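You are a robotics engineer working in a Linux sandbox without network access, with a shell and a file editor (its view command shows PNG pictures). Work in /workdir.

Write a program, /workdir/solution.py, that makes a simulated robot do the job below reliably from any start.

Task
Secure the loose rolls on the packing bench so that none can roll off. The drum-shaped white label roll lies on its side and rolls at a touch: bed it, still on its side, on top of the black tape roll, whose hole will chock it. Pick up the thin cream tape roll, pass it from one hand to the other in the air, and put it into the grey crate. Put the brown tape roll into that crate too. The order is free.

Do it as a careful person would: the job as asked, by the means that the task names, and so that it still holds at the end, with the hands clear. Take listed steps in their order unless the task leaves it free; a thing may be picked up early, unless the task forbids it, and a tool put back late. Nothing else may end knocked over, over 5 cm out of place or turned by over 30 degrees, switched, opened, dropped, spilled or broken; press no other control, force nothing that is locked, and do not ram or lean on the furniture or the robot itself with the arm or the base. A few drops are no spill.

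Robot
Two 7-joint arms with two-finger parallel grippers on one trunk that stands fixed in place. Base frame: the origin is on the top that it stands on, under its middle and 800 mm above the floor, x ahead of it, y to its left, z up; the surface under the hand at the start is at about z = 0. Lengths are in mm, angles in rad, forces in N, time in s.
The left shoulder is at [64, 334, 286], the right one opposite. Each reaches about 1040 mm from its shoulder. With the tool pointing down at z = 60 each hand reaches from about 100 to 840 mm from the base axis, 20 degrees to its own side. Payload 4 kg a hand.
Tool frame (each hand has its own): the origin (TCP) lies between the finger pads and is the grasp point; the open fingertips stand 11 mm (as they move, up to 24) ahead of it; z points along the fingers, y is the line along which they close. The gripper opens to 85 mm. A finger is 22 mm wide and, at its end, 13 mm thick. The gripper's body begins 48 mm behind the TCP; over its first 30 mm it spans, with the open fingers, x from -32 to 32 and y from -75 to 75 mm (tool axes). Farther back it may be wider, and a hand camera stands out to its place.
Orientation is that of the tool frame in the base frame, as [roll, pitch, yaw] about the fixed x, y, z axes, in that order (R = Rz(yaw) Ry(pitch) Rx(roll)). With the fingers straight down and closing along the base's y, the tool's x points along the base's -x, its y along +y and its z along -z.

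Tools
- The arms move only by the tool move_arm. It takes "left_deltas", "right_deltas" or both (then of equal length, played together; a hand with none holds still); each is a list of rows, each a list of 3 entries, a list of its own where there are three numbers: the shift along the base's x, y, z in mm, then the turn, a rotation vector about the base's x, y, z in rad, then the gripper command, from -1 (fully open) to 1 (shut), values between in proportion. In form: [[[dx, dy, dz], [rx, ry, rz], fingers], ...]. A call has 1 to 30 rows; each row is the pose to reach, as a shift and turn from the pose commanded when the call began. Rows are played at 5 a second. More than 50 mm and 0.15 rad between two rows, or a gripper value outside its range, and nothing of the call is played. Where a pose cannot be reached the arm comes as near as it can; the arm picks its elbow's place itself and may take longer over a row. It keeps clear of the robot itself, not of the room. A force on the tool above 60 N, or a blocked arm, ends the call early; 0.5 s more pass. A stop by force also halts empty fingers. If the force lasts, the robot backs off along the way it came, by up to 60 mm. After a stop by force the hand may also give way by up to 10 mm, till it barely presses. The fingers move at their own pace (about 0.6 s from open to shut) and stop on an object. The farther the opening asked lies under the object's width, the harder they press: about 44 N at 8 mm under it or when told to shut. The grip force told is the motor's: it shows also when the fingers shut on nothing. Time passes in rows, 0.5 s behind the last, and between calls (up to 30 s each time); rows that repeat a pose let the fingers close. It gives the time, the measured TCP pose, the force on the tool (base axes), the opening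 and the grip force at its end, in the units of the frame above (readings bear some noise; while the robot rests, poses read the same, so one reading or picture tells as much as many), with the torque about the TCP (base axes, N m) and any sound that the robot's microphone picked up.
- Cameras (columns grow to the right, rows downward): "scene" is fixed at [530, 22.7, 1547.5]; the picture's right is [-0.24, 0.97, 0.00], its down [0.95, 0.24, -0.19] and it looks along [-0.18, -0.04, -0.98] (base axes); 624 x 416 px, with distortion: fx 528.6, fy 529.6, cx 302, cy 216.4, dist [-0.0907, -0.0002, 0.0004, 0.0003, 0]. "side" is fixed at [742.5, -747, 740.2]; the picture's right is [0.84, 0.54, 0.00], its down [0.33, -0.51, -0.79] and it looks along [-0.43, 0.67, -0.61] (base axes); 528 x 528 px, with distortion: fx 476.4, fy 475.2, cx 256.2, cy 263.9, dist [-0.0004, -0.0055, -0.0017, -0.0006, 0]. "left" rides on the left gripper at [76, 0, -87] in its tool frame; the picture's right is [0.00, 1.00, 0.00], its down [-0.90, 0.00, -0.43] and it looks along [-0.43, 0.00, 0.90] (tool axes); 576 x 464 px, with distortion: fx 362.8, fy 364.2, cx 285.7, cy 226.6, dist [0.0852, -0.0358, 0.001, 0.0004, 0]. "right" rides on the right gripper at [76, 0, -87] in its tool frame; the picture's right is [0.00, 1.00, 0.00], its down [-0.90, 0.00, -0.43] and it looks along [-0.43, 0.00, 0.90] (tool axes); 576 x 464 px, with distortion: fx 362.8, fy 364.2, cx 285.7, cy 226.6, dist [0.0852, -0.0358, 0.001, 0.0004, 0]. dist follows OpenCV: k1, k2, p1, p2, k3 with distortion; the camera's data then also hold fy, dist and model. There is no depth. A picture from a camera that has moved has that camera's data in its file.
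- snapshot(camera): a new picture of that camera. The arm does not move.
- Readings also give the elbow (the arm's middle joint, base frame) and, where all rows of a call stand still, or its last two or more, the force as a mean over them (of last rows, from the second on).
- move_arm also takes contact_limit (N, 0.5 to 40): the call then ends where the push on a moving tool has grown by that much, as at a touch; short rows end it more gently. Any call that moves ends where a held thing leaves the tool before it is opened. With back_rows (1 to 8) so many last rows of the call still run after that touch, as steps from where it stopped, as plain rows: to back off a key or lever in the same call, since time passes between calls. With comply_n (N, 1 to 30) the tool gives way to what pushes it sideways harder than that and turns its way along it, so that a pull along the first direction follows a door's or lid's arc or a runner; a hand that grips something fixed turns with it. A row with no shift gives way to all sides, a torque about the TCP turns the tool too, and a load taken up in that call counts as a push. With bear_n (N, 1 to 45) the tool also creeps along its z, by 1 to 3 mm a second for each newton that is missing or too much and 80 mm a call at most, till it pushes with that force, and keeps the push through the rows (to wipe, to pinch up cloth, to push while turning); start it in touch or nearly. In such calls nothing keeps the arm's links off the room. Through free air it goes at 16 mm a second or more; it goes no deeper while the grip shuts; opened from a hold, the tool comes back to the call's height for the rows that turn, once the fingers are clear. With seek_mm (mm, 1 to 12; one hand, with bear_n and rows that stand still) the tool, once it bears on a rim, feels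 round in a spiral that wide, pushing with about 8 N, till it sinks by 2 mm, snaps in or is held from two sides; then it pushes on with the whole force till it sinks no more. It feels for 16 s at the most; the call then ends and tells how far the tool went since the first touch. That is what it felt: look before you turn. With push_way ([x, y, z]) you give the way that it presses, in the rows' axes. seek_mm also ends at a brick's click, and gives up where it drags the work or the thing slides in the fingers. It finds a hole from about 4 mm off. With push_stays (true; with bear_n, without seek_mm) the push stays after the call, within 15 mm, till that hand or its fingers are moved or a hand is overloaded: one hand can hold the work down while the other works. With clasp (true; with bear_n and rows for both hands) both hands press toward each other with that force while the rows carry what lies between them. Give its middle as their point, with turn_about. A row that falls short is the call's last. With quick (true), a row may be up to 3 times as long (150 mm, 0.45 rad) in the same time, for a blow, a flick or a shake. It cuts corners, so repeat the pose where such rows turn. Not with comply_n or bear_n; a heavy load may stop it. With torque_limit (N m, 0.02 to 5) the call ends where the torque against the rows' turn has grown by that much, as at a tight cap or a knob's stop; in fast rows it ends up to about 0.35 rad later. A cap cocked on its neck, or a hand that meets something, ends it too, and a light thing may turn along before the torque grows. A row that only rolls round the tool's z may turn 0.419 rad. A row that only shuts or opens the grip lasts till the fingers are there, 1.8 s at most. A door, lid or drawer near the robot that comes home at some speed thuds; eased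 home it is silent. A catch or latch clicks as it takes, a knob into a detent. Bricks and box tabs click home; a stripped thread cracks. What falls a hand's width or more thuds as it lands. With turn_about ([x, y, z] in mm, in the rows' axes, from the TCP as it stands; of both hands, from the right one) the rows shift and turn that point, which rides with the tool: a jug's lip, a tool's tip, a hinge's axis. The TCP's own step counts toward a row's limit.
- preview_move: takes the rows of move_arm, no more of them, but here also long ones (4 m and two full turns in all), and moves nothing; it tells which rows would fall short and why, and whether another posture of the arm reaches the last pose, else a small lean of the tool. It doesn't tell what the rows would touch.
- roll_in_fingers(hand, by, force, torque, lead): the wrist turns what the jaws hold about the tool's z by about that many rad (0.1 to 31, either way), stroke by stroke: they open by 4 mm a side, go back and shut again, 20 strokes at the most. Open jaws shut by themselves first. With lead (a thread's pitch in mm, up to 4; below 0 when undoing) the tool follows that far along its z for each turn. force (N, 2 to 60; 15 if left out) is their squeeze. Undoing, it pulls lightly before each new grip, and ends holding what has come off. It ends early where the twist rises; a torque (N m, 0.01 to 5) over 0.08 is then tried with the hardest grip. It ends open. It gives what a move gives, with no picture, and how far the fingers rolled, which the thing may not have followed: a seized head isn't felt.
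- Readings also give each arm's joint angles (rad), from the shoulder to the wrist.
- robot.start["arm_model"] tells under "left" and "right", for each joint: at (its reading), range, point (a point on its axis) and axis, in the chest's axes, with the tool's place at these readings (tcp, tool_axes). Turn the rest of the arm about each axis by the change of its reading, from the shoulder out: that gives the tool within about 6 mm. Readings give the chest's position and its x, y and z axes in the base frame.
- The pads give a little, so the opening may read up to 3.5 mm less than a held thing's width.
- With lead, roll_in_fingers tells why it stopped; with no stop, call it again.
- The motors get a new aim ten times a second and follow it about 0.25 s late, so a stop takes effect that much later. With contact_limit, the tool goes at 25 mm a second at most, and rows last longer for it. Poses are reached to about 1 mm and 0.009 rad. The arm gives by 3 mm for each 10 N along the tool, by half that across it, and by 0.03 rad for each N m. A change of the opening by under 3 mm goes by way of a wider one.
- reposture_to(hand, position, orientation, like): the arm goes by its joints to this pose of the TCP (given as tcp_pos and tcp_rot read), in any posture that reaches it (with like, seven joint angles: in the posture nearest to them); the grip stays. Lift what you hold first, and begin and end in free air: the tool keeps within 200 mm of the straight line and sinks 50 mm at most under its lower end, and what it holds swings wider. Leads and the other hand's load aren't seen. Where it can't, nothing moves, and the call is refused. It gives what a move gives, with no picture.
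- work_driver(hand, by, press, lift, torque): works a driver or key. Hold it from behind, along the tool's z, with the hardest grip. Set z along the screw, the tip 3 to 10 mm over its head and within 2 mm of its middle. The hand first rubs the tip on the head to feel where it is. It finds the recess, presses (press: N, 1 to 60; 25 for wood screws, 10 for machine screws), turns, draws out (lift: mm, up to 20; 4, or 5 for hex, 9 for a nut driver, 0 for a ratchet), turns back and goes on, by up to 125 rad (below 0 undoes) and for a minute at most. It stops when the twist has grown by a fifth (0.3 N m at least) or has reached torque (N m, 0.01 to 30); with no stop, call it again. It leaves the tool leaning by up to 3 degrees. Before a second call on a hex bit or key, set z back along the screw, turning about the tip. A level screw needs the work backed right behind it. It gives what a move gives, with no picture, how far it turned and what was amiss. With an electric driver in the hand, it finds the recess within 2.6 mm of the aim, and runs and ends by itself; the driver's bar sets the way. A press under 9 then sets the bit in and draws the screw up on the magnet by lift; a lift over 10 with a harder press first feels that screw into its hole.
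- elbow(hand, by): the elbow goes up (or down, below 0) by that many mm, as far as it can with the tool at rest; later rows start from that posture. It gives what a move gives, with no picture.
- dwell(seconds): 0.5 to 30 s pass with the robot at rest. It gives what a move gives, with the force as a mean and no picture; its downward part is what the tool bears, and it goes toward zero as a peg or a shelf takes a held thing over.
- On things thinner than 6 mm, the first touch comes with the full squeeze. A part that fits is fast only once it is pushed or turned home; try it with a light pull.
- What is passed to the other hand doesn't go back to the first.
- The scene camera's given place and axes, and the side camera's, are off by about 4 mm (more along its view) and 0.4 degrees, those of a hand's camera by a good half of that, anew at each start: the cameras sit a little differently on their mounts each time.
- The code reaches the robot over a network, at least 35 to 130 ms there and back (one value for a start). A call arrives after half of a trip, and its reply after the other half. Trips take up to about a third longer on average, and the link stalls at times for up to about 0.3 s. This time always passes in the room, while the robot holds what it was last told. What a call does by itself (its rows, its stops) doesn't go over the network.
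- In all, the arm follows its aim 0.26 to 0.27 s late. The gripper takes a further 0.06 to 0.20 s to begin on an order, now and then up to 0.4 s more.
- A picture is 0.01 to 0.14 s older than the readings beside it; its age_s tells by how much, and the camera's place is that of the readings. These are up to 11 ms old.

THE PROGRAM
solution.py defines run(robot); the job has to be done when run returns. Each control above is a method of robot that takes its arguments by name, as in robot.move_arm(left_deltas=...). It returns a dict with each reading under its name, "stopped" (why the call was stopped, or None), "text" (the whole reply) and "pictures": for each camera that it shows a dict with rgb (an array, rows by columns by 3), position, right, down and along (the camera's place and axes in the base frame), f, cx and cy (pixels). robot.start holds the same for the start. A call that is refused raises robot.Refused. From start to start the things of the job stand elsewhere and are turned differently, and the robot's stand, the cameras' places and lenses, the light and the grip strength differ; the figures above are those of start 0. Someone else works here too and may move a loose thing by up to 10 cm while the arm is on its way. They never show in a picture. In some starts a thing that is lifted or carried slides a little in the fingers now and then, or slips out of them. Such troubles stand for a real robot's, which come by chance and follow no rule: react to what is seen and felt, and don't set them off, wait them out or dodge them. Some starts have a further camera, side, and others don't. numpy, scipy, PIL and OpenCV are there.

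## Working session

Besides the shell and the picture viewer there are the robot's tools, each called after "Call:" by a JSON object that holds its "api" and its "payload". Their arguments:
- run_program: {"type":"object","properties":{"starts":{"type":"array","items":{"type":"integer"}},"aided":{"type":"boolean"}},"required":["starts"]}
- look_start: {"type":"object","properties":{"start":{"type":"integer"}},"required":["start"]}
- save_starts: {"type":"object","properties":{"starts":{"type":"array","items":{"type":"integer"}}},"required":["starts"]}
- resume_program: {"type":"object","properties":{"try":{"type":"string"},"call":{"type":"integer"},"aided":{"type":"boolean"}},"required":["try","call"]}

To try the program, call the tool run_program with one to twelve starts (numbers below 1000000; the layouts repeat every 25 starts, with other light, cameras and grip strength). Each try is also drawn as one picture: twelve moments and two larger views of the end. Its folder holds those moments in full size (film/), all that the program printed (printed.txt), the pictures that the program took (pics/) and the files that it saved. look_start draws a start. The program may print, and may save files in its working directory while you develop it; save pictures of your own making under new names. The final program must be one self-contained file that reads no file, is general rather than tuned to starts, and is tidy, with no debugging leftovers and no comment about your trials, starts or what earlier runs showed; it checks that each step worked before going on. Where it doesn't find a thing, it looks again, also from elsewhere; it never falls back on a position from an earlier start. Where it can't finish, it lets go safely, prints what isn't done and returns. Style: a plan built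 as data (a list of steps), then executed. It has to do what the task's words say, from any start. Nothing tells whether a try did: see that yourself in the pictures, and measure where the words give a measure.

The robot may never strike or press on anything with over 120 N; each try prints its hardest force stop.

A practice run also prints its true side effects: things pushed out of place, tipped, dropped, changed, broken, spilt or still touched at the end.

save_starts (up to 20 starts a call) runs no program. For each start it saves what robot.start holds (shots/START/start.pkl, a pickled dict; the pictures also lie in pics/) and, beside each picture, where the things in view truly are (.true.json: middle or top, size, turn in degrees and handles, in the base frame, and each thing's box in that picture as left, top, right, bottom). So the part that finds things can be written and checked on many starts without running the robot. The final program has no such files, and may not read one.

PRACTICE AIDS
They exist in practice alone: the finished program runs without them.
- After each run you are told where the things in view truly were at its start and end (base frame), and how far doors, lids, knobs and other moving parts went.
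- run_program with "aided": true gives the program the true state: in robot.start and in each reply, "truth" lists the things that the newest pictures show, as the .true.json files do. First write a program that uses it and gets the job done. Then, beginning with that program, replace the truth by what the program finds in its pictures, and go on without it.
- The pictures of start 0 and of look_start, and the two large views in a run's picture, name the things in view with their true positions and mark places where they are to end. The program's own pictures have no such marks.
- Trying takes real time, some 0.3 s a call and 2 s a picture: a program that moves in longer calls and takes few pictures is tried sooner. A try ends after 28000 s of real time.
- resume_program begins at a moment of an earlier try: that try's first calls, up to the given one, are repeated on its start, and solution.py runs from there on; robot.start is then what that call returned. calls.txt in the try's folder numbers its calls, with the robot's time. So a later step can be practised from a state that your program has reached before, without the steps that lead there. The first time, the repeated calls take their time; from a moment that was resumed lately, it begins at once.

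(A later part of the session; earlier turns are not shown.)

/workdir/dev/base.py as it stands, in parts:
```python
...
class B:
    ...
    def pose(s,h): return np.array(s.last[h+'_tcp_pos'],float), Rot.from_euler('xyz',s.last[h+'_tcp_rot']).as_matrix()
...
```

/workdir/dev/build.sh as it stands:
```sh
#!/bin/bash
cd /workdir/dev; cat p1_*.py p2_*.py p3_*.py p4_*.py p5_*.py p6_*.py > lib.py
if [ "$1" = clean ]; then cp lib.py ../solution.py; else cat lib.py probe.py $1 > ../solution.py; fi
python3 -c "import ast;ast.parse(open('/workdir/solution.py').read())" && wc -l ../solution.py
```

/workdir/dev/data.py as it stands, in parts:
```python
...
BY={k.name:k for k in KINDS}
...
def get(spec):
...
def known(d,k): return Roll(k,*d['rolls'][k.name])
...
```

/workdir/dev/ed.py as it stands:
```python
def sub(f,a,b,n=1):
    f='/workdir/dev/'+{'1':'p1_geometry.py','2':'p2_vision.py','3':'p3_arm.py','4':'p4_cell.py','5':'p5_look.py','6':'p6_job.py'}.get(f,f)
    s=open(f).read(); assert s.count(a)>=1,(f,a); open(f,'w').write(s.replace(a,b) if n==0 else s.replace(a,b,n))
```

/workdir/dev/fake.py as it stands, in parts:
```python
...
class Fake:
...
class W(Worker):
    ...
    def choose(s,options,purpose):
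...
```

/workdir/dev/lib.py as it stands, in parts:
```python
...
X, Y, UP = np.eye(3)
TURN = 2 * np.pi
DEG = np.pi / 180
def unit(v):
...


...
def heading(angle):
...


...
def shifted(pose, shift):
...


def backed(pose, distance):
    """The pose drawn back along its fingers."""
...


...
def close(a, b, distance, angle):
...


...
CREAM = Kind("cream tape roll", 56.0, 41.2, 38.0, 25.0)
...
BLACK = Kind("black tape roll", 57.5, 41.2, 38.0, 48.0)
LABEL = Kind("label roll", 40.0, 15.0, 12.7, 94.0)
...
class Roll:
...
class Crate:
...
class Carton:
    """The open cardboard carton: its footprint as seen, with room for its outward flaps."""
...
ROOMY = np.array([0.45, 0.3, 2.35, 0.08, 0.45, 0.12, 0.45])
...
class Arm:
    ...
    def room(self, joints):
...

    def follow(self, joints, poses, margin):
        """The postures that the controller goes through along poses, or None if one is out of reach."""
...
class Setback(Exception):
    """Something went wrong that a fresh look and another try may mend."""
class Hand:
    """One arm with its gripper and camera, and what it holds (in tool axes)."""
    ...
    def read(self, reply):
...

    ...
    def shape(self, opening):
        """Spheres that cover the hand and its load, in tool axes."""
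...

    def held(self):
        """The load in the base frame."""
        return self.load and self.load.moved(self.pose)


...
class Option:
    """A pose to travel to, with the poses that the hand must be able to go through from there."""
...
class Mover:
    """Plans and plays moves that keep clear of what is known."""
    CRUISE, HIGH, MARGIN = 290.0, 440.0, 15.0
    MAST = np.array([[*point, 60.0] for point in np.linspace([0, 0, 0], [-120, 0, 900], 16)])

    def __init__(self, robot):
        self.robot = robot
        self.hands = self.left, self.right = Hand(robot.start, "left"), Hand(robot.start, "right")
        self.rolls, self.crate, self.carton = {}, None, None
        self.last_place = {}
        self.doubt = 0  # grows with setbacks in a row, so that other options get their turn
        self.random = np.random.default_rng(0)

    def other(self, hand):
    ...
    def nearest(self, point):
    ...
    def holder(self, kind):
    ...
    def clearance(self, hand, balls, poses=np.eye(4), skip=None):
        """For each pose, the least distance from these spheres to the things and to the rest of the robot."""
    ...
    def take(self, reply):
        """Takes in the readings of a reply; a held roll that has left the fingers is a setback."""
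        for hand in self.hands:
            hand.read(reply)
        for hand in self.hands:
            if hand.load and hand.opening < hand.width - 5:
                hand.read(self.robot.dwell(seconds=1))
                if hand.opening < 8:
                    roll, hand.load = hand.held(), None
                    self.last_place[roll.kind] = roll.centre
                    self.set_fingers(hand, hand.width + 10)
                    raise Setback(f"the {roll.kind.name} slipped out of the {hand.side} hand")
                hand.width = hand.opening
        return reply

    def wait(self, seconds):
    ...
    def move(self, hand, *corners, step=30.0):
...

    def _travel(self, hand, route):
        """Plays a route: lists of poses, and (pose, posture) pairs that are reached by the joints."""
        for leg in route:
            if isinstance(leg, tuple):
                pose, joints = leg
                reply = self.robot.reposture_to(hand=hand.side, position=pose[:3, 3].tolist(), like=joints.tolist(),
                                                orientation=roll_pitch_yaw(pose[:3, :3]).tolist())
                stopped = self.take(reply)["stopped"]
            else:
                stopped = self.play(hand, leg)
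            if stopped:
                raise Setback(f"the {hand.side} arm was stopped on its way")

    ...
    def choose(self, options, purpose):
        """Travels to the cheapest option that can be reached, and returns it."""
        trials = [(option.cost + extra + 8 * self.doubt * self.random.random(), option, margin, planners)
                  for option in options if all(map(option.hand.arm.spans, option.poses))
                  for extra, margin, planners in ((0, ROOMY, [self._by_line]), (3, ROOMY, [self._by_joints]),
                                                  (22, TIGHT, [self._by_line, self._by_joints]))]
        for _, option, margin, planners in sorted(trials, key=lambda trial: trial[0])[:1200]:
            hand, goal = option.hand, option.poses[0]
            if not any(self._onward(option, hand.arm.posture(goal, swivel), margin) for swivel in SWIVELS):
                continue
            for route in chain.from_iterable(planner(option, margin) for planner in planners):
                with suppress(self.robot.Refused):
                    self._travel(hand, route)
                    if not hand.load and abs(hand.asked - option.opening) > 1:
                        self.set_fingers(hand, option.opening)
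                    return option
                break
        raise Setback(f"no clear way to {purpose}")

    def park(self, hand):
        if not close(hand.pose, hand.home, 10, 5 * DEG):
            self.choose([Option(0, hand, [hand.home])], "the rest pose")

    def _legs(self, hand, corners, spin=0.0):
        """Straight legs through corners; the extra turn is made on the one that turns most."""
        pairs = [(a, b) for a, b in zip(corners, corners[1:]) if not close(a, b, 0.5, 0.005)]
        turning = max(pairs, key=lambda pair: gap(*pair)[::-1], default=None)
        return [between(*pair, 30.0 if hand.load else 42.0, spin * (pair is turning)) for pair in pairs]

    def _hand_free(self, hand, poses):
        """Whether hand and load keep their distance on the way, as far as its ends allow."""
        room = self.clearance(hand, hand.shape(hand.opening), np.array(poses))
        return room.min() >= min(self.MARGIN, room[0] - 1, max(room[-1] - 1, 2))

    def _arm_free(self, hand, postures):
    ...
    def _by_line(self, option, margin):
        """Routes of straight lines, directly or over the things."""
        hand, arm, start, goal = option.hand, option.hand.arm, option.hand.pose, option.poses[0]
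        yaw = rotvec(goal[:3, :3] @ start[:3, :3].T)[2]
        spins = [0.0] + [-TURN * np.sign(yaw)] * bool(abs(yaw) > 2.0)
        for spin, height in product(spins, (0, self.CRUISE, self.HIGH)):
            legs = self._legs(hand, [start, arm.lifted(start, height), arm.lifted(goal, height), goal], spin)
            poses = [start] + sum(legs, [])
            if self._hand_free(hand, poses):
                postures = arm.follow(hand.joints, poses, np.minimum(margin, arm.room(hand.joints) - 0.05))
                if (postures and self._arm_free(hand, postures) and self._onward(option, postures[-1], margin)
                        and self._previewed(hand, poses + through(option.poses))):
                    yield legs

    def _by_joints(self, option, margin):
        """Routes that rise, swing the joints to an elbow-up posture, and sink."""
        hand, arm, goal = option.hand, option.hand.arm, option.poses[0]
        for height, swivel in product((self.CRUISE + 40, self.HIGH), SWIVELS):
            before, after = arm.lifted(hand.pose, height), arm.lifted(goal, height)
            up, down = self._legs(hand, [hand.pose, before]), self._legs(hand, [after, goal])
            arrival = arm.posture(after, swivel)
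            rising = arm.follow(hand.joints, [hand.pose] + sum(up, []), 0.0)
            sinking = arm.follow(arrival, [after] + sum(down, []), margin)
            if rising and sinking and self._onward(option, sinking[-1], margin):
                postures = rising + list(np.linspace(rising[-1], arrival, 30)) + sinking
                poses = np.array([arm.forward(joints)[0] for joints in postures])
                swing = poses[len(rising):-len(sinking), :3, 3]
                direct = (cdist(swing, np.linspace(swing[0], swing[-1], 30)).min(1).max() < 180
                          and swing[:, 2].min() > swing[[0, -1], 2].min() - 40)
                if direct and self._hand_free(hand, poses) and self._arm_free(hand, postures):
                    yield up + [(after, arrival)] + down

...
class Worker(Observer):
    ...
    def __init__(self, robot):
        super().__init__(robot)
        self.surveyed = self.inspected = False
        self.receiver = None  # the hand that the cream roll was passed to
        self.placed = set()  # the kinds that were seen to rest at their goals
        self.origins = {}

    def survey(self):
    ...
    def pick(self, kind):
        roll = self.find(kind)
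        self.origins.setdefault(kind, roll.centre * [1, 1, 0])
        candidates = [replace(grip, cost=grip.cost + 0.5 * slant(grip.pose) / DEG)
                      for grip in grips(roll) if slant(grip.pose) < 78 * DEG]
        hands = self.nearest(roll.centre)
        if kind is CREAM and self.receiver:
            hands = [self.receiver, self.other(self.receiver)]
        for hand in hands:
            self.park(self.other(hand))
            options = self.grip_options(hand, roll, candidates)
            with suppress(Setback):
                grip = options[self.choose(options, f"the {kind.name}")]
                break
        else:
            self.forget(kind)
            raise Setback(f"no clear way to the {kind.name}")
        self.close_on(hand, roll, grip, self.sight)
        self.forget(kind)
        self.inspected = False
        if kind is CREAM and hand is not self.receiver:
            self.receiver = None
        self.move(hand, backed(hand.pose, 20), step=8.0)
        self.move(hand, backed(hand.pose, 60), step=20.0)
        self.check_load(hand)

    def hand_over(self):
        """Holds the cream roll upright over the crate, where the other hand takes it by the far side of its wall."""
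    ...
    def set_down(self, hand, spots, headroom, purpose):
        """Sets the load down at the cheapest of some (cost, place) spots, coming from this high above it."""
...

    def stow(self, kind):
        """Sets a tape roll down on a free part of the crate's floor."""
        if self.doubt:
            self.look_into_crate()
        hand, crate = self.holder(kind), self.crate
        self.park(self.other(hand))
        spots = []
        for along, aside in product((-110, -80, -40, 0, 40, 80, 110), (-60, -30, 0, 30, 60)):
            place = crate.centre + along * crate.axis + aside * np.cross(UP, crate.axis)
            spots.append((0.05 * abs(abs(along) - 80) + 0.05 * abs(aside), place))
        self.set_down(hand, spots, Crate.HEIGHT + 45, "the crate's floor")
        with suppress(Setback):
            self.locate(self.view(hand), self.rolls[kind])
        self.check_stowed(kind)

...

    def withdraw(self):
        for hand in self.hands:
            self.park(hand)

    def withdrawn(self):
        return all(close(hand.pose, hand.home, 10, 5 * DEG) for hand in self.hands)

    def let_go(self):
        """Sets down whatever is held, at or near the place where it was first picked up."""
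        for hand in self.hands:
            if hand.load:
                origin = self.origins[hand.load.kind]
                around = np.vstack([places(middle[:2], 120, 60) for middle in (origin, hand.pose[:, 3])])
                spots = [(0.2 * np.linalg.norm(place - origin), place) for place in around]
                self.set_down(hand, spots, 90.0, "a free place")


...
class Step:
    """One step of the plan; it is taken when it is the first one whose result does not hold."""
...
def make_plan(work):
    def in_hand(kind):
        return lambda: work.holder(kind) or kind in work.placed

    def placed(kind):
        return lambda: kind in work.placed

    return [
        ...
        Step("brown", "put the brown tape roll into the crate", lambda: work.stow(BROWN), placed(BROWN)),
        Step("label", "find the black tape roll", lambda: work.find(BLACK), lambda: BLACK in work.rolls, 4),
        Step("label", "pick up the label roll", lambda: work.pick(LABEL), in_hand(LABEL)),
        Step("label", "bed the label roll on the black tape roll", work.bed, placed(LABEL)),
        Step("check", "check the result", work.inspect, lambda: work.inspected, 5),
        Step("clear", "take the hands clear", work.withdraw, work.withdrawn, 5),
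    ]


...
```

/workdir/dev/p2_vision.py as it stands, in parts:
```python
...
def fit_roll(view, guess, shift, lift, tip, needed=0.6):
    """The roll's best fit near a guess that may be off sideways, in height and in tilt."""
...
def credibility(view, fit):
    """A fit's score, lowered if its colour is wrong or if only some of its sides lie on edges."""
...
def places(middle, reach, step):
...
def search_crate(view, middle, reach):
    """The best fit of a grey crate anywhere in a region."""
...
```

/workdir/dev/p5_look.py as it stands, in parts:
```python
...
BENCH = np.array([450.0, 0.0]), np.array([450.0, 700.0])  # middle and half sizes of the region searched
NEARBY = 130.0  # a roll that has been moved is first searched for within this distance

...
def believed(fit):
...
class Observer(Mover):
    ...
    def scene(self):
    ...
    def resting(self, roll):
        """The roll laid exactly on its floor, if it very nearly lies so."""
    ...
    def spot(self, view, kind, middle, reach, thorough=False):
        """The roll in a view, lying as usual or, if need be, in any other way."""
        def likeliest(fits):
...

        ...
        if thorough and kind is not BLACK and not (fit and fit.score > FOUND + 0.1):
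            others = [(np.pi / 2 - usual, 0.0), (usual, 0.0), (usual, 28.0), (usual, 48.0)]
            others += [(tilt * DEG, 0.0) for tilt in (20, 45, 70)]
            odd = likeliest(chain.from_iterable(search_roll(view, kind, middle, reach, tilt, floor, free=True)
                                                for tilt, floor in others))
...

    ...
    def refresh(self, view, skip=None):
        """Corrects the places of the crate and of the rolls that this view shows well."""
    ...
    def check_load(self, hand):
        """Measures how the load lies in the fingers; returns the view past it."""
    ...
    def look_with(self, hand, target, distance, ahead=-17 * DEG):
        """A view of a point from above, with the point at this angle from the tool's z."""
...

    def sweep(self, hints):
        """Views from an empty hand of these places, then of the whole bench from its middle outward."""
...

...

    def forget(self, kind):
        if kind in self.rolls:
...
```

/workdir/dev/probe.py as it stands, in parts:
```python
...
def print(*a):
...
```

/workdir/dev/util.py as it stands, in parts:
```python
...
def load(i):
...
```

```bash
cd /workdir/runs && cat 010_start4/log.txt | cut -c1-170 | awk '/INJECT/{f=1} f' | head -30;  cat 010_start4/log.txt | cut -c1-170 | grep -n "brown s0\|T .*parcel" | tail -12
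```

```text
      INJECT brown late
      m #76 t166.0 move r [436 179 292] o0.2 F[0.4 0.  0.1] q[ 0.7  0.7 -0.4  0.9  0.3  1.4 -2.4] the held thing left the tool (forced) 
      m #78 t168.7 move r [436 179 292] o26.8 F[-0.4  0.2  0.6] q[ 0.7  0.7 -0.4  0.9  0.3  1.4 -2.4]  
  setback: the brown tape roll slipped out of the right hand
pick up the brown tape roll
      m #80 t172.2 move r [438 178 328] o26.8 F[-0.4  0.   0.1] q[ 0.8  0.7 -0.4  0.8  0.3  1.5 -2.4]  
      m #81 t176.0 repo r [ 409 -400  485] o26.8 F[-0.5 -0.3 -0.4] q[-0.2  0.1 -0.   1.1  0.   1.9 -1.4]  
      m #82 t177.1 move r [ 410 -400  485] o85.0 F[ 0.1 -0.2  1. ] q[-0.2  0.1 -0.   1.1  0.   1.9 -1.4]  
    chose the rest pose: right cost 0 0.1s slant 0 x[ 0. -1.  0.]
      m #84 t179.0 move l [431 278 487] o85.1 F[ 0.3 -0.3  0. ] q[ 0.3  0.2  0.1  1.1 -0.   1.9 -2.2]  
    chose a lookout: left cost 2 0.1s slant 0 x[-0.5  0.9  0. ]
    spot #86 24.0s ('None', 'brown tape roll')
      m #87 t208.3 repo l [410 400 485] o85.1 F[-0.2 -0.2  0.1] q[-0.1  0.1  0.1  1.1 -0.   1.9 -1.4]  
    chose the rest pose: left cost 0 0.1s slant 0 x[0. 1. 0.]
    spot #88 28.2s brown s0.43 c[542.   14.8 200. ] tilt10.5 yaw37 ERR[-7.  -4.2 -4. ] T(105,0)
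      m #90 t239.3 move l [451 191 455] o85.1 F[-0.2  0.2  0.2] q[ 0.1  0.  -0.2  1.4 -0.1  1.4 -1.3]  
    chose a lookout: left cost 13 0.4s slant 20 x[ 0.5  0.9 -0. ]
    spot #92 21.3s ('None', 'brown tape roll')
      m #94 t265.0 move l [411 401 484] o85.1 F[-0.9 -0.5  0.6] q[-0.1  0.1  0.1  1.1 -0.   1.9 -1.4]  
    chose the rest pose: left cost 0 0.1s slant 0 x[0. 1. 0.]
      m #96 t266.7 move r [ 450 -297  488] o85.0 F[0.5 0.8 0.5] q[ 0.   0.2 -0.1  1.   0.   1.9 -1.7]  
    chose a lookout: right cost 0 0.3s slant 0 x[-0. -1.  0.]
    spot #98 24.7s ('None', 'brown tape roll')
      m #99 t295.8 repo r [ 249 -286  487] o85.0 F[-0.2 -0.4  0.9] q[ 0.2 -0.2 -0.   1.5 -0.   1.9 -1.3]  
    chose a lookout: right cost 2 0.3s slant 0 x[ 0.5 -0.9  0. ]
    spot #101 8.5s ('None', 'brown tape roll')
      m #103 t308.9 move r [ 586 -320  468] o85.0 F[-0.6 -0.1 -1.2] q[ 0.   0.3  0.1  1.1 -0.1  1.5 -1. ]  
    chose a lookout: right cost 11 0.1s slant 20 x[ 0.5 -0.9  0.1]
    spot #105 24.0s ('None', 'brown tape roll')
      m #107 t336.9 move r [ 408 -399  484] o85.0 F[-0.6  0.5 -1.1] q[ 0.   0.1  0.2  1.2 -0.   1.9 -1.3]  
161:    spot #149 27.8s brown s0.45 c[543.6  15.6 208. ] tilt9.7 yaw32 ERR[-5.4 -3.4  4. ] T(105,0)
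218:    spot #211 33.4s brown s0.45 c[542.9  15.6 205.1] tilt9.6 yaw31 ERR[-6.1 -3.4  1.1] T(105,0)
275:    spot #274 25.3s brown s0.45 c[543.7  15.6 208.4] tilt10.2 yaw32 ERR[-5.3 -3.4  4.4] T(105,0)
331:    spot #340 28.6s brown s0.45 c[543.3  15.5 206.1] tilt9.8 yaw31 ERR[-5.7 -3.5  2.1] T(105,0)
387:    spot #404 33.8s brown s0.44 c[540.7  14.8 194.3] tilt10.3 yaw31 ERR[-8.3 -4.2 -9.7] T(105,0)
443:    spot #463 31.4s brown s0.45 c[542.7  15.7 204.9] tilt10.5 yaw23 ERR[-6.3 -3.3  0.9] T(105,0)
451:    spot #472 22.7s brown s0.38 c[549.7  25.5 197.2] tilt3.0 yaw134 ERR[ 0.7  6.5 -6.8] T(105,0)
458:    locate #477 0.2s brown s0.60 c[549.1  17.5 203.1] tilt0.3 yaw102 ERR[ 0.1 -1.5 -0.9] T(105,0)
460:    locate #479 0.2s brown s0.60 c[549.4  17.6 203.4] tilt0.3 yaw96 ERR[ 0.4 -1.4 -0.6] T(105,0)
466:    in_air #485 0.3s brown s0.51 c[549.2  17.8 283.2] tilt0.3 yaw92 ERR[ 0.2 -0.2 -0.8] T(105,0)
471:    in_air #488 0.2s brown s0.53 c[479.7 127.2 253.2] tilt0.3 yaw75 ERR[ 0.7 -0.8 -0.8] T(121,0)
479:    locate #495 0.2s brown s0.54 c[479.5 127.7  28.5] tilt0.0 yaw0 ERR[ 0.5 -1.3  0.5] T(121,0)
```

```bash
cd /workdir/dev && cat fake.py; cat data.py; sed -n 1,60p order.py; ls ../runs/010_start12 | head -50
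```

```text
"""kinematic dry run of the plan on random layouts"""
import sys,time,pickle,numpy as np,lib
from lib import *
from util import load
np.set_printoptions(precision=1,suppress=True,linewidth=170)
class Fake:
    class Refused(Exception): pass
    def __init__(s,start):
        s.start=start; s.arm={h:Arm(start,h) for h in('left','right')}; s.q={h:np.array(start[h+'_joint angles'],float) for h in s.arm}
        s.o={h:85. for h in s.arm}; s.width=0; s.repo=0; s.q3=0; s.log=[]
    def rep(s):
        r={'stopped':None,'text':''}
        for h in s.arm:
            p=s.arm[h].forward(s.q[h])[0]; r[h+'_tcp_pos']=p[:3,3]; r[h+'_tcp_rot']=Rotation.from_matrix(p[:3,:3]).as_euler('xyz'); r[h+'_joint angles']=s.q[h]; r[h+'_opening']=s.o[h]
        return r
    def move_arm(s,contact_limit=None,**k):
        (n,rows),=k.items(); h=n.split('_')[0]; a=s.arm[h]; p=a.forward(s.q[h])[0]; last=p
        for sh,tu,f in rows:
            g=make_pose(p[:3,3]+sh,rotation(tu)@p[:3,:3]); d,an=gap(g,last); assert d<=50 and an<=0.15,(d,an); last=g
            r=a.follow(s.q[h],[g],0.0)
            if not r: s.log.append('short'); break
            s.q[h]=r[0]
        s.o[h]=(1-f)*42.5 if f<0.99 else (s.width if s.o[h]>s.width+8 or s.o[h]>84 else s.o[h])
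        return s.rep()
    def reposture_to(s,hand,position,orientation,like): s.q[hand]=np.array(like); s.repo+=1; return s.rep()
    def dwell(s,seconds): return s.rep()
    def preview_move(s,**k): return {'text':'ok'}
class V:
    def past(s,r): return s
class W(Worker):
    def survey(s):
        s.carton=s.robot.carton
        for h in s.hands: s.park(h)
        s.crate=s.robot.crate; next(s.sweep([s.crate.centre])); s.rolls=dict(s.robot.rolls); s.surveyed=True
    def view(s,hand,picture=None): return V()
    def refresh(s,*a,**k): pass
    def in_air(s,v,r): return r
    def sight(s,v,r,needed=0): return r
    def close_on(s,hand,roll,grip,sight): s.robot.width=grip.width-1.5; super().close_on(hand,roll,grip,sight)
    def lower(s,hand,goal): s.move(hand,goal)
    def choose(s,options,purpose):
        t=time.process_time(); n=s.robot.repo
        try: o=super().choose(options,purpose)
        finally: t=time.process_time()-t
        s.robot.log.append(f'{purpose.replace("the ","")[:7]}:{o.hand.side[0]}{"J"*(s.robot.repo-n)}{o.cost:.0f}'+(f'({t:.0f}s)' if t>2 else '')+(f'[q3 {o.hand.joints[2]:.1f}]' if abs(o.hand.joints[2])>.75 else '')); return o
lib.Worker=W; lib.fit_roll=lambda v,r,*a,**k: replace(r,score=1)
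def layout(i,wild):
    st,th=load(i%25); rng=np.random.default_rng(i); f=Fake(st)
    cx=th['right box flap']['centre'][0]; g=Carton.grid(); f.carton=Carton((abs(g[...,0]-cx)<175)&(abs(g[...,1]+710)<155))
    N={'masking tape':CREAM,'parcel tape roll':BROWN,'duct tape':BLACK,'label roll':LABEL}
    while True:
        t=th['weighing tote']; f.crate=Crate(np.array(t['centre'])*[1,1,0]+wild*rng.uniform(-.4,.4,3)*[1,1,0],heading(np.radians(t['yaw']+wild*rng.uniform(-.08,.08))))
        f.rolls={}
        for n,k in N.items():
            t=th[n]; c=np.array(t['centre'],float)+wild*rng.uniform(0,1)**.5*heading(rng.uniform(0,7)); c[2]=40 if k is LABEL else k.length/2
            f.rolls[k]=Roll(k,c,heading(np.radians(t['yaw'])+(wild>0)*rng.uniform(0,7)) if k is LABEL else UP)
        ok=all(f.crate.outside(r.centre,Crate.INNER)>0 and min((o.distance(r.balls()[:,:3])-r.balls()[:,3]).min() for o in [f.crate,f.carton]+[q for q in f.rolls.values() if q is not r])>(12 if wild else -99) and np.linalg.norm(r.centre[:2]-[60,-330])>120 and np.linalg.norm(r.centre[:2])>120 for r in f.rolls.values())
        if ok: return f
if __name__=='__main__':
    a,b,wild=map(int,sys.argv[1:4])
    for i in range(a,b):
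        f=layout(i,wild); out=[]; lib.print=lambda x: out.append(x); t=time.process_time(); lib.run(f)
        bad=[o.strip() for o in out if 'setback' in o or 'not done' in o]
        if bad or len(sys.argv)>4: print(i,f'{time.process_time()-t:.0f}s',' '.join(l for l in f.log if len(sys.argv)>4 and not l.startswith('rest')))
        if bad: print('    ',{b:bad.count(b) for b in bad},'crate',f.crate.centre[:2],[(k.name[:5],r.centre[:2].round().tolist()) for k,r in f.rolls.items()],f.rolls[LABEL].axis[:2])
        sys.stdout.flush()
import pickle,glob,numpy as np
from lib import *
np.set_printoptions(precision=2, suppress=True, linewidth=170)
NAMES={'masking tape':CREAM,'parcel tape roll':BROWN,'duct tape':BLACK,'label roll':LABEL}
BY={k.name:k for k in KINDS}
def getview(d,screen=False):
    h=d['hands'][d['cam']]; f=np.vstack([finger_balls(h['opening']), body_balls(h['opening'])[:20]])+[0,0,0,3]
    ld=h['load'] and Roll(BY[h['load'][0]],h['load'][1],h['load'][2]).moved(h['pose'])
    v=View(d['pic'],carried(f,h['pose']),h['white'],h['pose'][:3,:3]@h['off'])
    return v.past(ld) if ld and screen else v
def truths(d):
    out={}
    held={BY[h['load'][0]]:Roll(BY[h['load'][0]],h['load'][1],h['load'][2]).moved(h['pose']) for h in d['hands'].values() if h['load']}
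    for t in d['truth'] or []:
        k=NAMES.get(t['name'])
        if not k: continue
        c=np.array(t['centre'],float)
        if k in held: out[k]=(Roll(k,c,held[k].axis),'held')
        elif k is LABEL: out[k]=(Roll(k,c,heading(np.radians(t['yaw']))),'bench' if c[2]<50 else 'bed')
        elif t['tilt']%180<3 or t['tilt']%180>177: out[k]=(Roll(k,c,UP),'crate' if c[2]>k.length/2+2.5 else 'bench')
    return out
def shots(pat='006_*'):
    for f in sorted(glob.glob(f'/workdir/runs/{pat}/s[0-9]*.pkl')):
        d=pickle.load(open(f,'rb'))
        if d['cam']!='scene' and d['hands'][d['cam']]['white'] is not None: yield f.split('runs/')[1],d

def get(spec):
    r,s,n=spec.split(':'); return pickle.load(open(glob.glob(f'/workdir/runs/{int(r):03d}_start{s}/s{int(n):03d}_*.pkl')[0],'rb'))
def known(d,k): return Roll(k,*d['rolls'][k.name])
def draw(d,rolls,v=None):
    v=v or getview(d); im=cv2.resize(np.array(d['pic']['rgb']),None,fx=2,fy=2,interpolation=cv2.INTER_CUBIC)
    for r,col in zip(rolls,[(255,0,0),(0,200,0),(0,0,255),(255,0,255)]):
        p,t,w=roll_outline(r.kind,r.centre[None],r.axis[None],v.position,60)
        for q in v.project(p[0][w[0]>0.1]): cv2.circle(im,(int(q[0]*2+.5),int(q[1]*2+.5)),1,col,-1)
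    return im
_ST={}
def anyview(f,d):
    if d['cam']!='scene': return getview(d)
    run=f.rsplit('/',1)[0]; st=pickle.load(open(run+'/start.pkl','rb')); hs=[Hand(st,s) for s in('left','right')]
    for h in hs: h.pose,h.joints,h.opening=(d['hands'][h.side][k] for k in('pose','joints','opening'))
    return View(d['pic'],np.vstack([h.balls() for h in hs]+[Mover.MAST]))
def every(pat):
    for f in sorted(glob.glob(f'/workdir/runs/{pat}/s[0-9]*.pkl')): yield f,pickle.load(open(f,'rb'))
import sys,pickle
from util import load
o={}
for a in sys.argv[1:]:
    i,n=a.split('='); st,_=load(int(i)); o[round(sum(st['left_joint angles'])+sum(st['right_joint angles']),2)]=n.replace('_',' ')
assert len(o)==len(sys.argv)-1
open('inj_now.py','w').write(open('inject.py').read().replace("open('/dev/null') and ORDER",repr(o)))
calls.txt
carton.npy
film
film.png
log.txt
pics
printed.txt
s003_left.pkl
s005_left.pkl
s009_right.pkl
s011_right.pkl
s013_scene.pkl
s017_left.pkl
s023_right.pkl
s025_right.pkl
s031_right.pkl
s044_left.pkl
s046_scene.pkl
s049_right.pkl
s053_right.pkl
s055_right.pkl
s061_right.pkl
s064_right.pkl
s074_right.pkl
s076_right.pkl
s082_right.pkl
s086_right.pkl
s090_left.pkl
s092_left.pkl
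s103_left.pkl
s110_left.pkl
s117_right.pkl
s119_right.pkl
s125_right.pkl
s130_right.pkl
s137_right.pkl
s143_right.pkl
s145_right.pkl
s151_right.pkl
s154_right.pkl
s156_right.pkl
s159_right.pkl
s166_right.pkl
s172_left.pkl
s178_right.pkl
solution.py
start.pkl
```

```bash
cd /workdir/dev && ./build.sh >/dev/null && cat > state.py <<'EOF'
"""rebuild a Worker on the fake robot from a saved picture's state"""
import pickle,numpy as np,lib,fake
from lib import *
from data import get,BY
def restore(spec):
    r,s,n=spec.split(':'); run=f'/workdir/runs/{int(r):03d}_start{s}'
    st=pickle.load(open(run+'/start.pkl','rb')); d=get(spec); f=fake.Fake(st); w=fake.W(f)
    for h in w.hands:
        x=d['hands'][h.side]; f.q[h.side]=x['joints'].copy(); f.o[h.side]=x['opening']
        h.load=x['load'] and Roll(BY[x['load'][0]],*x['load'][1:]); h.width=x['opening']; h.asked=0 if h.load else x['opening']
        if h.load: f.width=x['opening']; w.origins[h.load.kind]=h.pose[:3,3]
    w.take(f.rep()); w.crate=Crate(*d['crate']); w.rolls={BY[k]:Roll(BY[k],*v) for k,v in d['rolls'].items()}; w.carton=Carton(np.load(run+'/carton.npy')); w.surveyed=True
    return w
EOF
cat > t20.py <<'EOF'
from state import *
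import collections,sys
for spec in ('10:12:61','10:14:55'):
    w=restore(spec); h=w.right; print(spec,h.pose[:3,3],h.joints,h.arm.room(h.joints))
    C=collections.Counter()
    for n in('_hand_free','_arm_free','_onward'):
        def mk(n,f):
            def g(*a):
                r=f(*a); C[n,sys._getframe(1).f_code.co_name,bool(r)]+=1; return r
            return g
        setattr(w,n,mk(n,getattr(w,n)))
    try: w.hand_over(); print('ok',w.robot.log)
    except Setback as e: print(e)
    print(C)
EOF
python3 t20.py
```

```text
10:12:61 [438.46 -89.78 108.12] [ 0.56  0.56  0.    1.8   0.    0.78 -1.35] [2.49 1.63 3.05 0.73 3.05 1.27 1.7 ]
no clear way to the hand-over
Counter({('_arm_free', '_onward', True): 1872, ('_onward', '_by_joints', True): 1449, ('_hand_free', '_by_line', False): 933, ('_onward', '<genexpr>', True): 423, ('_hand_free', '_by_joints', False): 237, ('_onward', '<genexpr>', False): 223, ('_onward', '_by_joints', False): 211})
10:14:55 [ 375.03 -127.19  106.57] [ 0.23  0.5  -0.46  2.02  0.33  0.69 -1.16] [2.82 1.7  2.6  0.51 2.72 1.35 1.9 ]
no clear way to the hand-over
Counter({('_arm_free', '_onward', True): 1527, ('_onward', '_by_joints', True): 1171, ('_hand_free', '_by_line', False): 789, ('_hand_free', '_by_joints', False): 416, ('_onward', '<genexpr>', True): 356, ('_onward', '<genexpr>', False): 202, ('_onward', '_by_joints', False): 191, ('_arm_free', '_onward', False): 3})
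```

```bash
cd /workdir/dev && cp -r /workdir/dev /tmp/dev_before_011 2>/dev/null; cat > e1.py <<'EOF'
from ed import sub
sub('4','''    CRUISE, HIGH, MARGIN = 290.0, 440.0, 15.0
''','''    CRUISE, HIGH = 290.0, 440.0
''')
sub('4','''        self.last_place = {}
''','''        self.origins, self.last_place = {}, {}  # where a roll belongs if it is put back, and where it was lost
''')
sub('4','''                    self.last_place[roll.kind] = roll.centre
''','''                    self.last_place[roll.kind] = roll.centre
                    if BLACK in self.rolls:  # the fall may shove it
                        self.origins.setdefault(BLACK, self.rolls[BLACK].centre * [1, 1, 0])
''')
sub('4','''    def _travel(self, hand, route):''','''    def lift(self, hand):
        """Raises the hand a little, on the line that keeps it and its load farthest from the things."""
        def line(way):
            return [shifted(hand.pose, distance * way) for distance in (10, 20, 50, 80)]

        def merit(way):
            room = self.clearance(hand, hand.shape(hand.opening), np.array(line(way)))
            return np.minimum(room, 28).sum() + 100 * way[2]

        ways = [UP] + [unit(UP + slope * heading(i * TURN / 8)) for slope, i in product((0.25, 0.55), range(8))]
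        ways = [way for way in ways if hand.arm.follow(hand.joints, line(way), 0.03)] + [-hand.pose[:3, 2]]
        _, first, _, last = line(max(ways, key=merit))
        self.move(hand, first, step=8.0)
        self.move(hand, last, step=20.0)

    def _travel(self, hand, route):''')
sub('4','''                break
        raise Setback(f"no clear way to {purpose}")
''','''                break
        for hand in {option.hand for option in options}:
            if self.clearance(hand, hand.shape(hand.opening), hand.pose)[0] < 25:
                self.lift(hand)
        raise Setback(f"no clear way to {purpose}")
''')
sub('4','''    def _hand_free(self, hand, poses):
        """Whether hand and load keep their distance on the way, as far as its ends allow."""
        room = self.clearance(hand, hand.shape(hand.opening), np.array(poses))
        return room.min() >= min(self.MARGIN, room[0] - 1, max(room[-1] - 1, 2))
''','''    def _hand_free(self, hand, poses, margin):
        """Whether hand and load keep their distance on the way; over its ends, what they have there will do."""
        poses = np.array(poses)
        room = self.clearance(hand, hand.shape(hand.opening), poses)
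        gone, to_go = cdist(poses[[0, -1], :2, 3], poses[:, :2, 3])
        needed = np.minimum(room[0] - 1 + gone / 4, max(room[-1] - 1, 2) + to_go / 4)
        return np.all(room >= np.minimum(needed, 15 if margin is ROOMY else 6))
''')
sub('4','if self._hand_free(hand, poses):','if self._hand_free(hand, poses, margin):')
sub('4','direct and self._hand_free(hand, poses) and','direct and self._hand_free(hand, poses, margin) and')
sub('4','''    def _legs(self''','''    def withdraw(self):
        for hand in self.hands:
            self.park(hand)

    def _legs(self''')
sub('4','''        if not close(hand.pose, hand.home, 10, 5 * DEG):
            self.choose([Option(0''','''        if not hand.parked():
            self.choose([Option(0''')
sub('4','''    def held(self):''','''    def parked(self):
        return close(self.pose, self.home, 10, 5 * DEG)

    def held(self):''')
sub('6','''    def withdraw(self):
        for hand in self.hands:
            self.park(hand)

    def withdrawn(self):
        return all(close(hand.pose, hand.home, 10, 5 * DEG) for hand in self.hands)

    def let_go(self):
        """Sets down whatever is held, at or near the place where it was first picked up."""
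        for hand in self.hands:
            if hand.load:
                origin = self.origins[hand.load.kind]
                around = np.vstack([places(middle[:2], 120, 60) for middle in (origin, hand.pose[:, 3])])
                spots = [(0.2 * np.linalg.norm(place - origin), place) for place in around]
                self.set_down(hand, spots, 90.0, "a free place")
''','''    def let_go(self):
        for hand in self.hands:
            if hand.load:
                self.put_back(hand.load.kind)
''')
sub('6','''    def stow(self, kind):''','''    def put_back(self, kind):
        """Sets a held roll down at or near the place where it first lay."""
        hand, origin = self.holder(kind), self.origins[kind]
        around = [places(origin[:2], 20, 20), places(origin[:2], 120, 60), places(hand.pose[:2, 3], 120, 60)]
        spots = [(np.linalg.norm(place - origin), place) for place in np.vstack(around)]
        self.park(self.other(hand))
        self.set_down(hand, spots, 90.0, "a free place")

    def shoved(self, kind):
        """Whether a roll that is to stay in its place was pushed off it by a fall."""
        return (kind in self.origins and kind in self.rolls
                and np.linalg.norm((self.rolls[kind].centre - self.origins[kind])[:2]) > 42)

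    def stow(self, kind):''')
sub('6','''        self.origins = {}
''','')
sub('6','''        hands = self.nearest(roll.centre)
''','''        hands = [hand for hand in self.nearest(roll.centre) if not hand.load]
''')
sub('6','''        self.move(hand, backed(hand.pose, 20), step=8.0)
        self.move(hand, backed(hand.pose, 60), step=20.0)
        self.check_load(hand)
''','''        self.lift(hand)
        self.check_load(hand)
''')
sub('6','''        Step("label", "find the black tape roll", lambda: work.find(BLACK), lambda: BLACK in work.rolls, 4),
        Step("label", "pick up the label roll", lambda: work.pick(LABEL), in_hand(LABEL)),
''','''        Step("black", "put the black tape roll back", lambda: work.put_back(BLACK), lambda: not work.holder(BLACK)),
        Step("label", "find the black tape roll", lambda: work.find(BLACK), lambda: BLACK in work.rolls, 4),
        Step("label", "pick up the label roll", lambda: work.pick(LABEL), in_hand(LABEL)),
        Step("black", "pick up the shoved black tape roll", lambda: work.pick(BLACK),
             lambda: LABEL in work.placed or not work.shoved(BLACK), 3),
''')
sub('6','work.withdraw, work.withdrawn, 5)','work.withdraw, lambda: all(map(Hand.parked, work.hands)), 5)')
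# searching
sub('5','''NEARBY = 130.0''','''LOOKOUTS = [(x, y) for y, x in product((-200, 150, -500, 500), (450, 200, 700))]  # they cover that region
NEARBY = 130.0''')
sub('5','''            others = [(np.pi / 2 - usual, 0.0), (usual, 0.0), (usual, 28.0), (usual, 48.0)]
            others += [(tilt * DEG, 0.0) for tilt in (20, 45, 70)]
''','''            others = [(usual, floor) for floor in (0.0, CREAM.length, BLACK.length, Crate.HEIGHT)]
            others += product(np.array([20, 45, 70]) * DEG, (0.0, CREAM.length))
            others += [(np.pi / 2 - usual, 0.0)]
''')
a=open('p5_look.py').read(); i=a.index('    def sweep(self'); j=a.index('    def forget(')
a=a[:i]+'''    def sweep(self, targets):
        """Views of these places from the nearest empty hand that gets there."""
        for target in (np.array([place[0], place[1], 0.0]) for place in targets):
            for hand in (hand for hand in self.nearest(target) if not hand.load):
                with suppress(Setback):
                    self.park(self.other(hand))
                    yield self.look_with(hand, target, 600.0)
                    break

    def find_crate(self, scene):
        hint = search_crate(scene, *BENCH)
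        for view in self.sweep(([hint.centre] if hint else []) + LOOKOUTS):
            self.crate = believed(search_crate(view, *BENCH))
            if self.crate:
                return
        raise Setback("the crate was not found")

    def look_into_crate(self):
        for view in self.sweep([self.crate.centre]):
            self.refresh(view)
            return view
        raise Setback("no clear way to look into the crate")

    def _sightings(self, kind):
        """Fits, or None, from where a roll was last, where the scene camera takes it to be, and all over."""
        def scan(targets, hint=None):
            for view in self.sweep(targets):
                self.refresh(view)
                if hint:
                    fit = fit_roll(view, hint, 8.0, 14.0, 8 * DEG)
                    yield believed(self.resting(replace(fit, score=credibility(view, fit))))
                yield self.spot(view, kind, *BENCH, thorough=True)

        if kind in self.last_place:
            yield from scan([self.last_place[kind]])
        self.withdraw()
        distant = self.spot(self.scene(), kind, *BENCH, thorough=True)
        if distant:
            yield from scan([distant.centre], distant)
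        yield from scan(LOOKOUTS)

    def find(self, kind):
        """The roll's place, searched for from several sides if it is not known."""
        if kind not in self.rolls:
            self.wait(2)
            fit = next(filter(None, self._sightings(kind)), None)
            if not fit:
                raise Setback(f"the {kind.name} was not found")
            self.rolls[kind] = fit
        return self.rolls[kind]

'''+a[j:]
open('p5_look.py','w').write(a)
EOF
python3 e1.py && ./build.sh && sed -i 's/    def sight(s,v,r,needed=0): return r/    def locate(s,v,r,needed=0): return r\n    def refit(s,v,r,needed=0): return replace(r,score=1)/' fake.py && python3 t20.py; nproc; cat inject.py
```

```text
1652 ../solution.py
10:12:61 [438.46 -89.78 108.12] [ 0.56  0.56  0.    1.8   0.    0.78 -1.35] [2.49 1.63 3.05 0.73 3.05 1.27 1.7 ]
ok ['hand-ov:r4(47s)', 'held ro:l6']
Counter({('_arm_free', '_onward', True): 518, ('_onward', '_by_joints', True): 355, ('_hand_free', '_by_line', False): 280, ('_onward', '<genexpr>', True): 161, ('_onward', '<genexpr>', False): 134, ('_onward', '_by_joints', False): 52, ('_hand_free', '_by_joints', False): 40, ('_hand_free', '_by_line', True): 2, ('_arm_free', '_by_line', True): 2, ('_onward', '_by_line', True): 2})
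10:14:55 [ 375.03 -127.19  106.57] [ 0.23  0.5  -0.46  2.02  0.33  0.69 -1.16] [2.82 1.7  2.6  0.51 2.72 1.35 1.9 ]
ok ['hand-ov:r5(51s)', 'held ro:l6']
Counter({('_arm_free', '_onward', True): 483, ('_onward', '_by_joints', True): 321, ('_hand_free', '_by_line', False): 286, ('_onward', '<genexpr>', True): 160, ('_onward', '<genexpr>', False): 131, ('_hand_free', '_by_joints', False): 105, ('_onward', '_by_joints', False): 52, ('_hand_free', '_by_line', True): 2, ('_arm_free', '_by_line', True): 2, ('_onward', '_by_line', True): 2})
2


# ======== development: forced drops ========
_SC={ # kind, step, purpose-call index, fraction
 'label mid':(LABEL,'bed',0,0.55),'label late':(LABEL,'bed',0,0.85),'label lift':(LABEL,'pick',1,0.5),'label early':(LABEL,'bed',0,0.25),
 'cream mid':(CREAM,'hand_over',-1,0.45),'cream late':(CREAM,'hand_over',-1,0.7),'cream end':(CREAM,'hand_over',-1,1.0),
 'cream taken':(CREAM,'stow',-2,0.3),'brown mid':(BROWN,'stow',-1,0.4),'brown late':(BROWN,'stow',-1,0.6),'brown end':(BROWN,'stow',-1,0.9),'label over':(LABEL,'bed',0,1.0)}
_ORDER=open('/dev/null') and ORDER
class _Drop:
    def __init__(s,r):
        s.r=r; s.start=r.start; s.Refused=r.Refused; s.n=0; s.done=False
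        key=round(sum(r.start['left_joint angles'])+sum(r.start['right_joint angles']),2)
        s.name=_ORDER.get(key) or list(_SC)[int(abs(key)*100)%len(_SC)]; _bi.print('scenario',s.name,key)
    def __getattr__(s,n): return getattr(s.r,n)
    def move_arm(s,**k):
        kind,step,idx,fr=_SC[s.name]; w=_WORK[0]; h=w.holder(kind); key=h and f'{h.side}_deltas'
        if not s.done and h and key in k and step in [x.name for x in _tb.extract_stack()] and h.asked==0:
            rows=k[key]; far=np.linalg.norm(rows[-1][0][:2])>100
            hit=(idx==-1 and far) or (idx==-2 and len(rows)>4) or (idx==0 and far) or (idx==1 and s.n==1); s.n+=1
            if hit:
                s.done=True; i=min(int(fr*len(rows)),len(rows)-1,22); rows=(rows+[rows[-1]]*8)[:i+7]; op=1-2*min(h.width+16,85)/85
                k[key]=[[r[0],r[1],op if i<=j<i+4 else r[2]] for j,r in enumerate(rows)]
                _log('      INJECT',s.name); rep=dict(s.r.move_arm(**k)); rep2=s.r.move_arm(**{key:[[[0,0,0],[0,0,0],1]]}); rep2['stopped']='the held thing left the tool (forced)'
                return rep2
        return s.r.move_arm(**k)
_WORK=[]
_i2=Worker.__init__
def _i3(self,robot): _i2(self,robot); _WORK.append(self)
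Worker.__init__=_i3
_run2=run
def run(robot): _run2(_Drop(robot))/workdir/dev/lib.py:812: UserWarning: Gimbal lock detected. Setting third angle to zero since it is not possible to uniquely determine all angles.
  if self.take(self.robot.move_arm(**rows, **limits))["stopped"]:
```

```bash
cd /workdir/dev && (timeout 550 python3 -W ignore fake.py 0 14 70 v > /tmp/f1.txt 2>&1 & timeout 550 python3 -W ignore fake.py 14 28 70 v > /tmp/f2.txt 2>&1; wait); cat /tmp/f1.txt /tmp/f2.txt | cut -c1-260
```

```text
0 17s a looko:l0 cream t:r0 hand-ov:r2 held ro:l6 crate's:l19 brown t:r0 crate's:r28 label r:r9 black t:r1 a looko:r1 a looko:l0 a looko:r0
1 16s a looko:l0 cream t:r0 hand-ov:r2 held ro:l6 crate's:l19 brown t:r0 crate's:r34 label r:r12 black t:r1 a looko:r0 a looko:l0 a looko:r0
2 15s a looko:l0 cream t:r0 hand-ov:r2 held ro:l6 crate's:l19 brown t:r0 crate's:rJ29 label r:r1 black t:r0 a looko:r1 a looko:l0 a looko:r0
3 14s a looko:l0 cream t:r0 hand-ov:r2 held ro:l6 crate's:l19 brown t:r0 crate's:r32 label r:r1 black t:r0 a looko:r1 a looko:l0 a looko:r0
4 14s a looko:l0 cream t:r0 hand-ov:r2 held ro:l6 crate's:l19 brown t:r0 crate's:r29 label r:r7 black t:r1 a looko:r1 a looko:l0 a looko:r0
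5 14s a looko:l0 cream t:r0 hand-ov:r2 held ro:l6 crate's:l19 brown t:r0 crate's:r30 label r:r4 black t:r0 a looko:r0 a looko:l0 a looko:r0
6 13s a looko:l0 cream t:r3 hand-ov:r1 held ro:l7 crate's:l19 brown t:r0 crate's:rJ24 label r:r6 black t:r19 a looko:r1 a looko:l0 a looko:r0
7 15s a looko:l0 cream t:r0 hand-ov:r2 held ro:l6 crate's:l19 brown t:r0 crate's:rJ25 label r:r6 black t:r1 a looko:r0 a looko:l0 a looko:r0
8 15s a looko:l0 cream t:r22 hand-ov:r3 held ro:l6 crate's:l19 brown t:r0 crate's:r32 label r:r8 black t:r1 a looko:r1 a looko:l0 a looko:r0
9 14s a looko:l11 cream t:r0 hand-ov:r2 held ro:l7 crate's:l19 brown t:r0 crate's:r30 label r:r6 black t:r1 a looko:r1 a looko:l11 a looko:r0
10 15s a looko:l0 cream t:r0 hand-ov:r2 held ro:l6 crate's:l19 brown t:r0 crate's:r30 label r:r15 black t:r31 a looko:r0 a looko:l0 a looko:r0
11 16s a looko:l2 cream t:r0 hand-ov:r2 held ro:l6 crate's:l19 brown t:r0 crate's:r25 label r:r21 black t:r7 a looko:r1 a looko:l2 a looko:r0
12 18s a looko:l0 cream t:r0 hand-ov:r2 held ro:l6 crate's:l19 brown t:r0 crate's:r29 label r:rJ11 black t:r1 a looko:r0 a looko:l0 a looko:r0
13 14s a looko:l0 cream t:r3 hand-ov:r1 held ro:l7 crate's:l19 brown t:r0 crate's:r25 label r:r13 black t:r1 a looko:r1 a looko:l0 a looko:r0
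14 18s a looko:l0 cream t:r4 hand-ov:r1 held ro:l7 crate's:l19 brown t:r0 crate's:rJ31 label r:r4 black t:r0 a looko:r0 a looko:l0 a looko:r0
15 15s a looko:l0 cream t:r0 hand-ov:r2 held ro:l6 crate's:l19 brown t:r0 crate's:r29 label r:r2 black t:r11 a looko:r0 a looko:l0 a looko:r0
16 15s a looko:l0 cream t:r0 hand-ov:r2 held ro:l6 crate's:l19 brown t:r0 crate's:r29 label r:rJ13 black t:r2 a looko:r0 a looko:l0 a looko:r0
17 14s a looko:l0 cream t:r0 hand-ov:r2 held ro:l6 crate's:l19 brown t:r0 crate's:r30 label r:r8 black t:r1 a looko:r1 a looko:l0 a looko:r0
18 14s a looko:l0 cream t:r0 hand-ov:r2 held ro:l6 crate's:l19 brown t:r0 crate's:r30 label r:r2 black t:r18 a looko:r1 a looko:l0 a looko:r0
19 17s a looko:lJ6 cream t:r0 hand-ov:r2 held ro:l6 crate's:l19 brown t:r0 crate's:r25 label r:rJ10 black t:r4 a looko:r0 a looko:lJ6 a looko:r0
20 12s a looko:l0 cream t:r0 hand-ov:r2 held ro:l6 crate's:l19 brown t:r0 crate's:r32 label r:r16 black t:r7 a looko:r1 a looko:l0 a looko:r0
21 15s a looko:l0 cream t:r2 hand-ov:r3 held ro:l6 crate's:l19 brown t:r0 crate's:r30 label r:r2 black t:r1 a looko:r1 a looko:l0 a looko:r0
22 15s a looko:l0 cream t:r1 hand-ov:r2 held ro:l6 crate's:l19 brown t:r0 crate's:r32 label r:r10 black t:r1 a looko:r1 a looko:l0 a looko:r0
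23 13s a looko:l0 cream t:r0 hand-ov:r2 held ro:l6 crate's:l20 brown t:r0 crate's:r32 label r:r5 black t:r0 a looko:r1 a looko:l0 a looko:r0
24 14s a looko:l0 cream t:r0 hand-ov:r2 held ro:l6 crate's:l19 brown t:r0 crate's:r31 label r:r18 black t:r2 a looko:r0 a looko:l0 a looko:r0
25 16s a looko:l0 cream t:r0 hand-ov:r2 held ro:l6 crate's:l19 brown t:r0 crate's:r30 label r:r18 black t:r2 a looko:r0 a looko:l0 a looko:r0
26 17s a looko:l0 cream t:r0 hand-ov:r2 held ro:l6 crate's:l19 brown t:r0 crate's:r30 label r:rJ6 black t:r2 a looko:r0 a looko:l0 a looko:r0
27 15s a looko:l0 cream t:r0 hand-ov:r2 held ro:l6 crate's:l19 brown t:r0 crate's:r24 label r:r3 black t:r1 a looko:r0 a looko:l0 a looko:r0
```

```bash
cd /workdir/dev && python3 order.py 5=label_late 20=label_late 6=brown_mid 4=brown_late 12=cream_mid 14=cream_mid 1=label_late 2=brown_mid 7=cream_late 9=label_mid 10=brown_late 11=cream_taken && ./build.sh inj_now.py
```

```text
1683 ../solution.py
```

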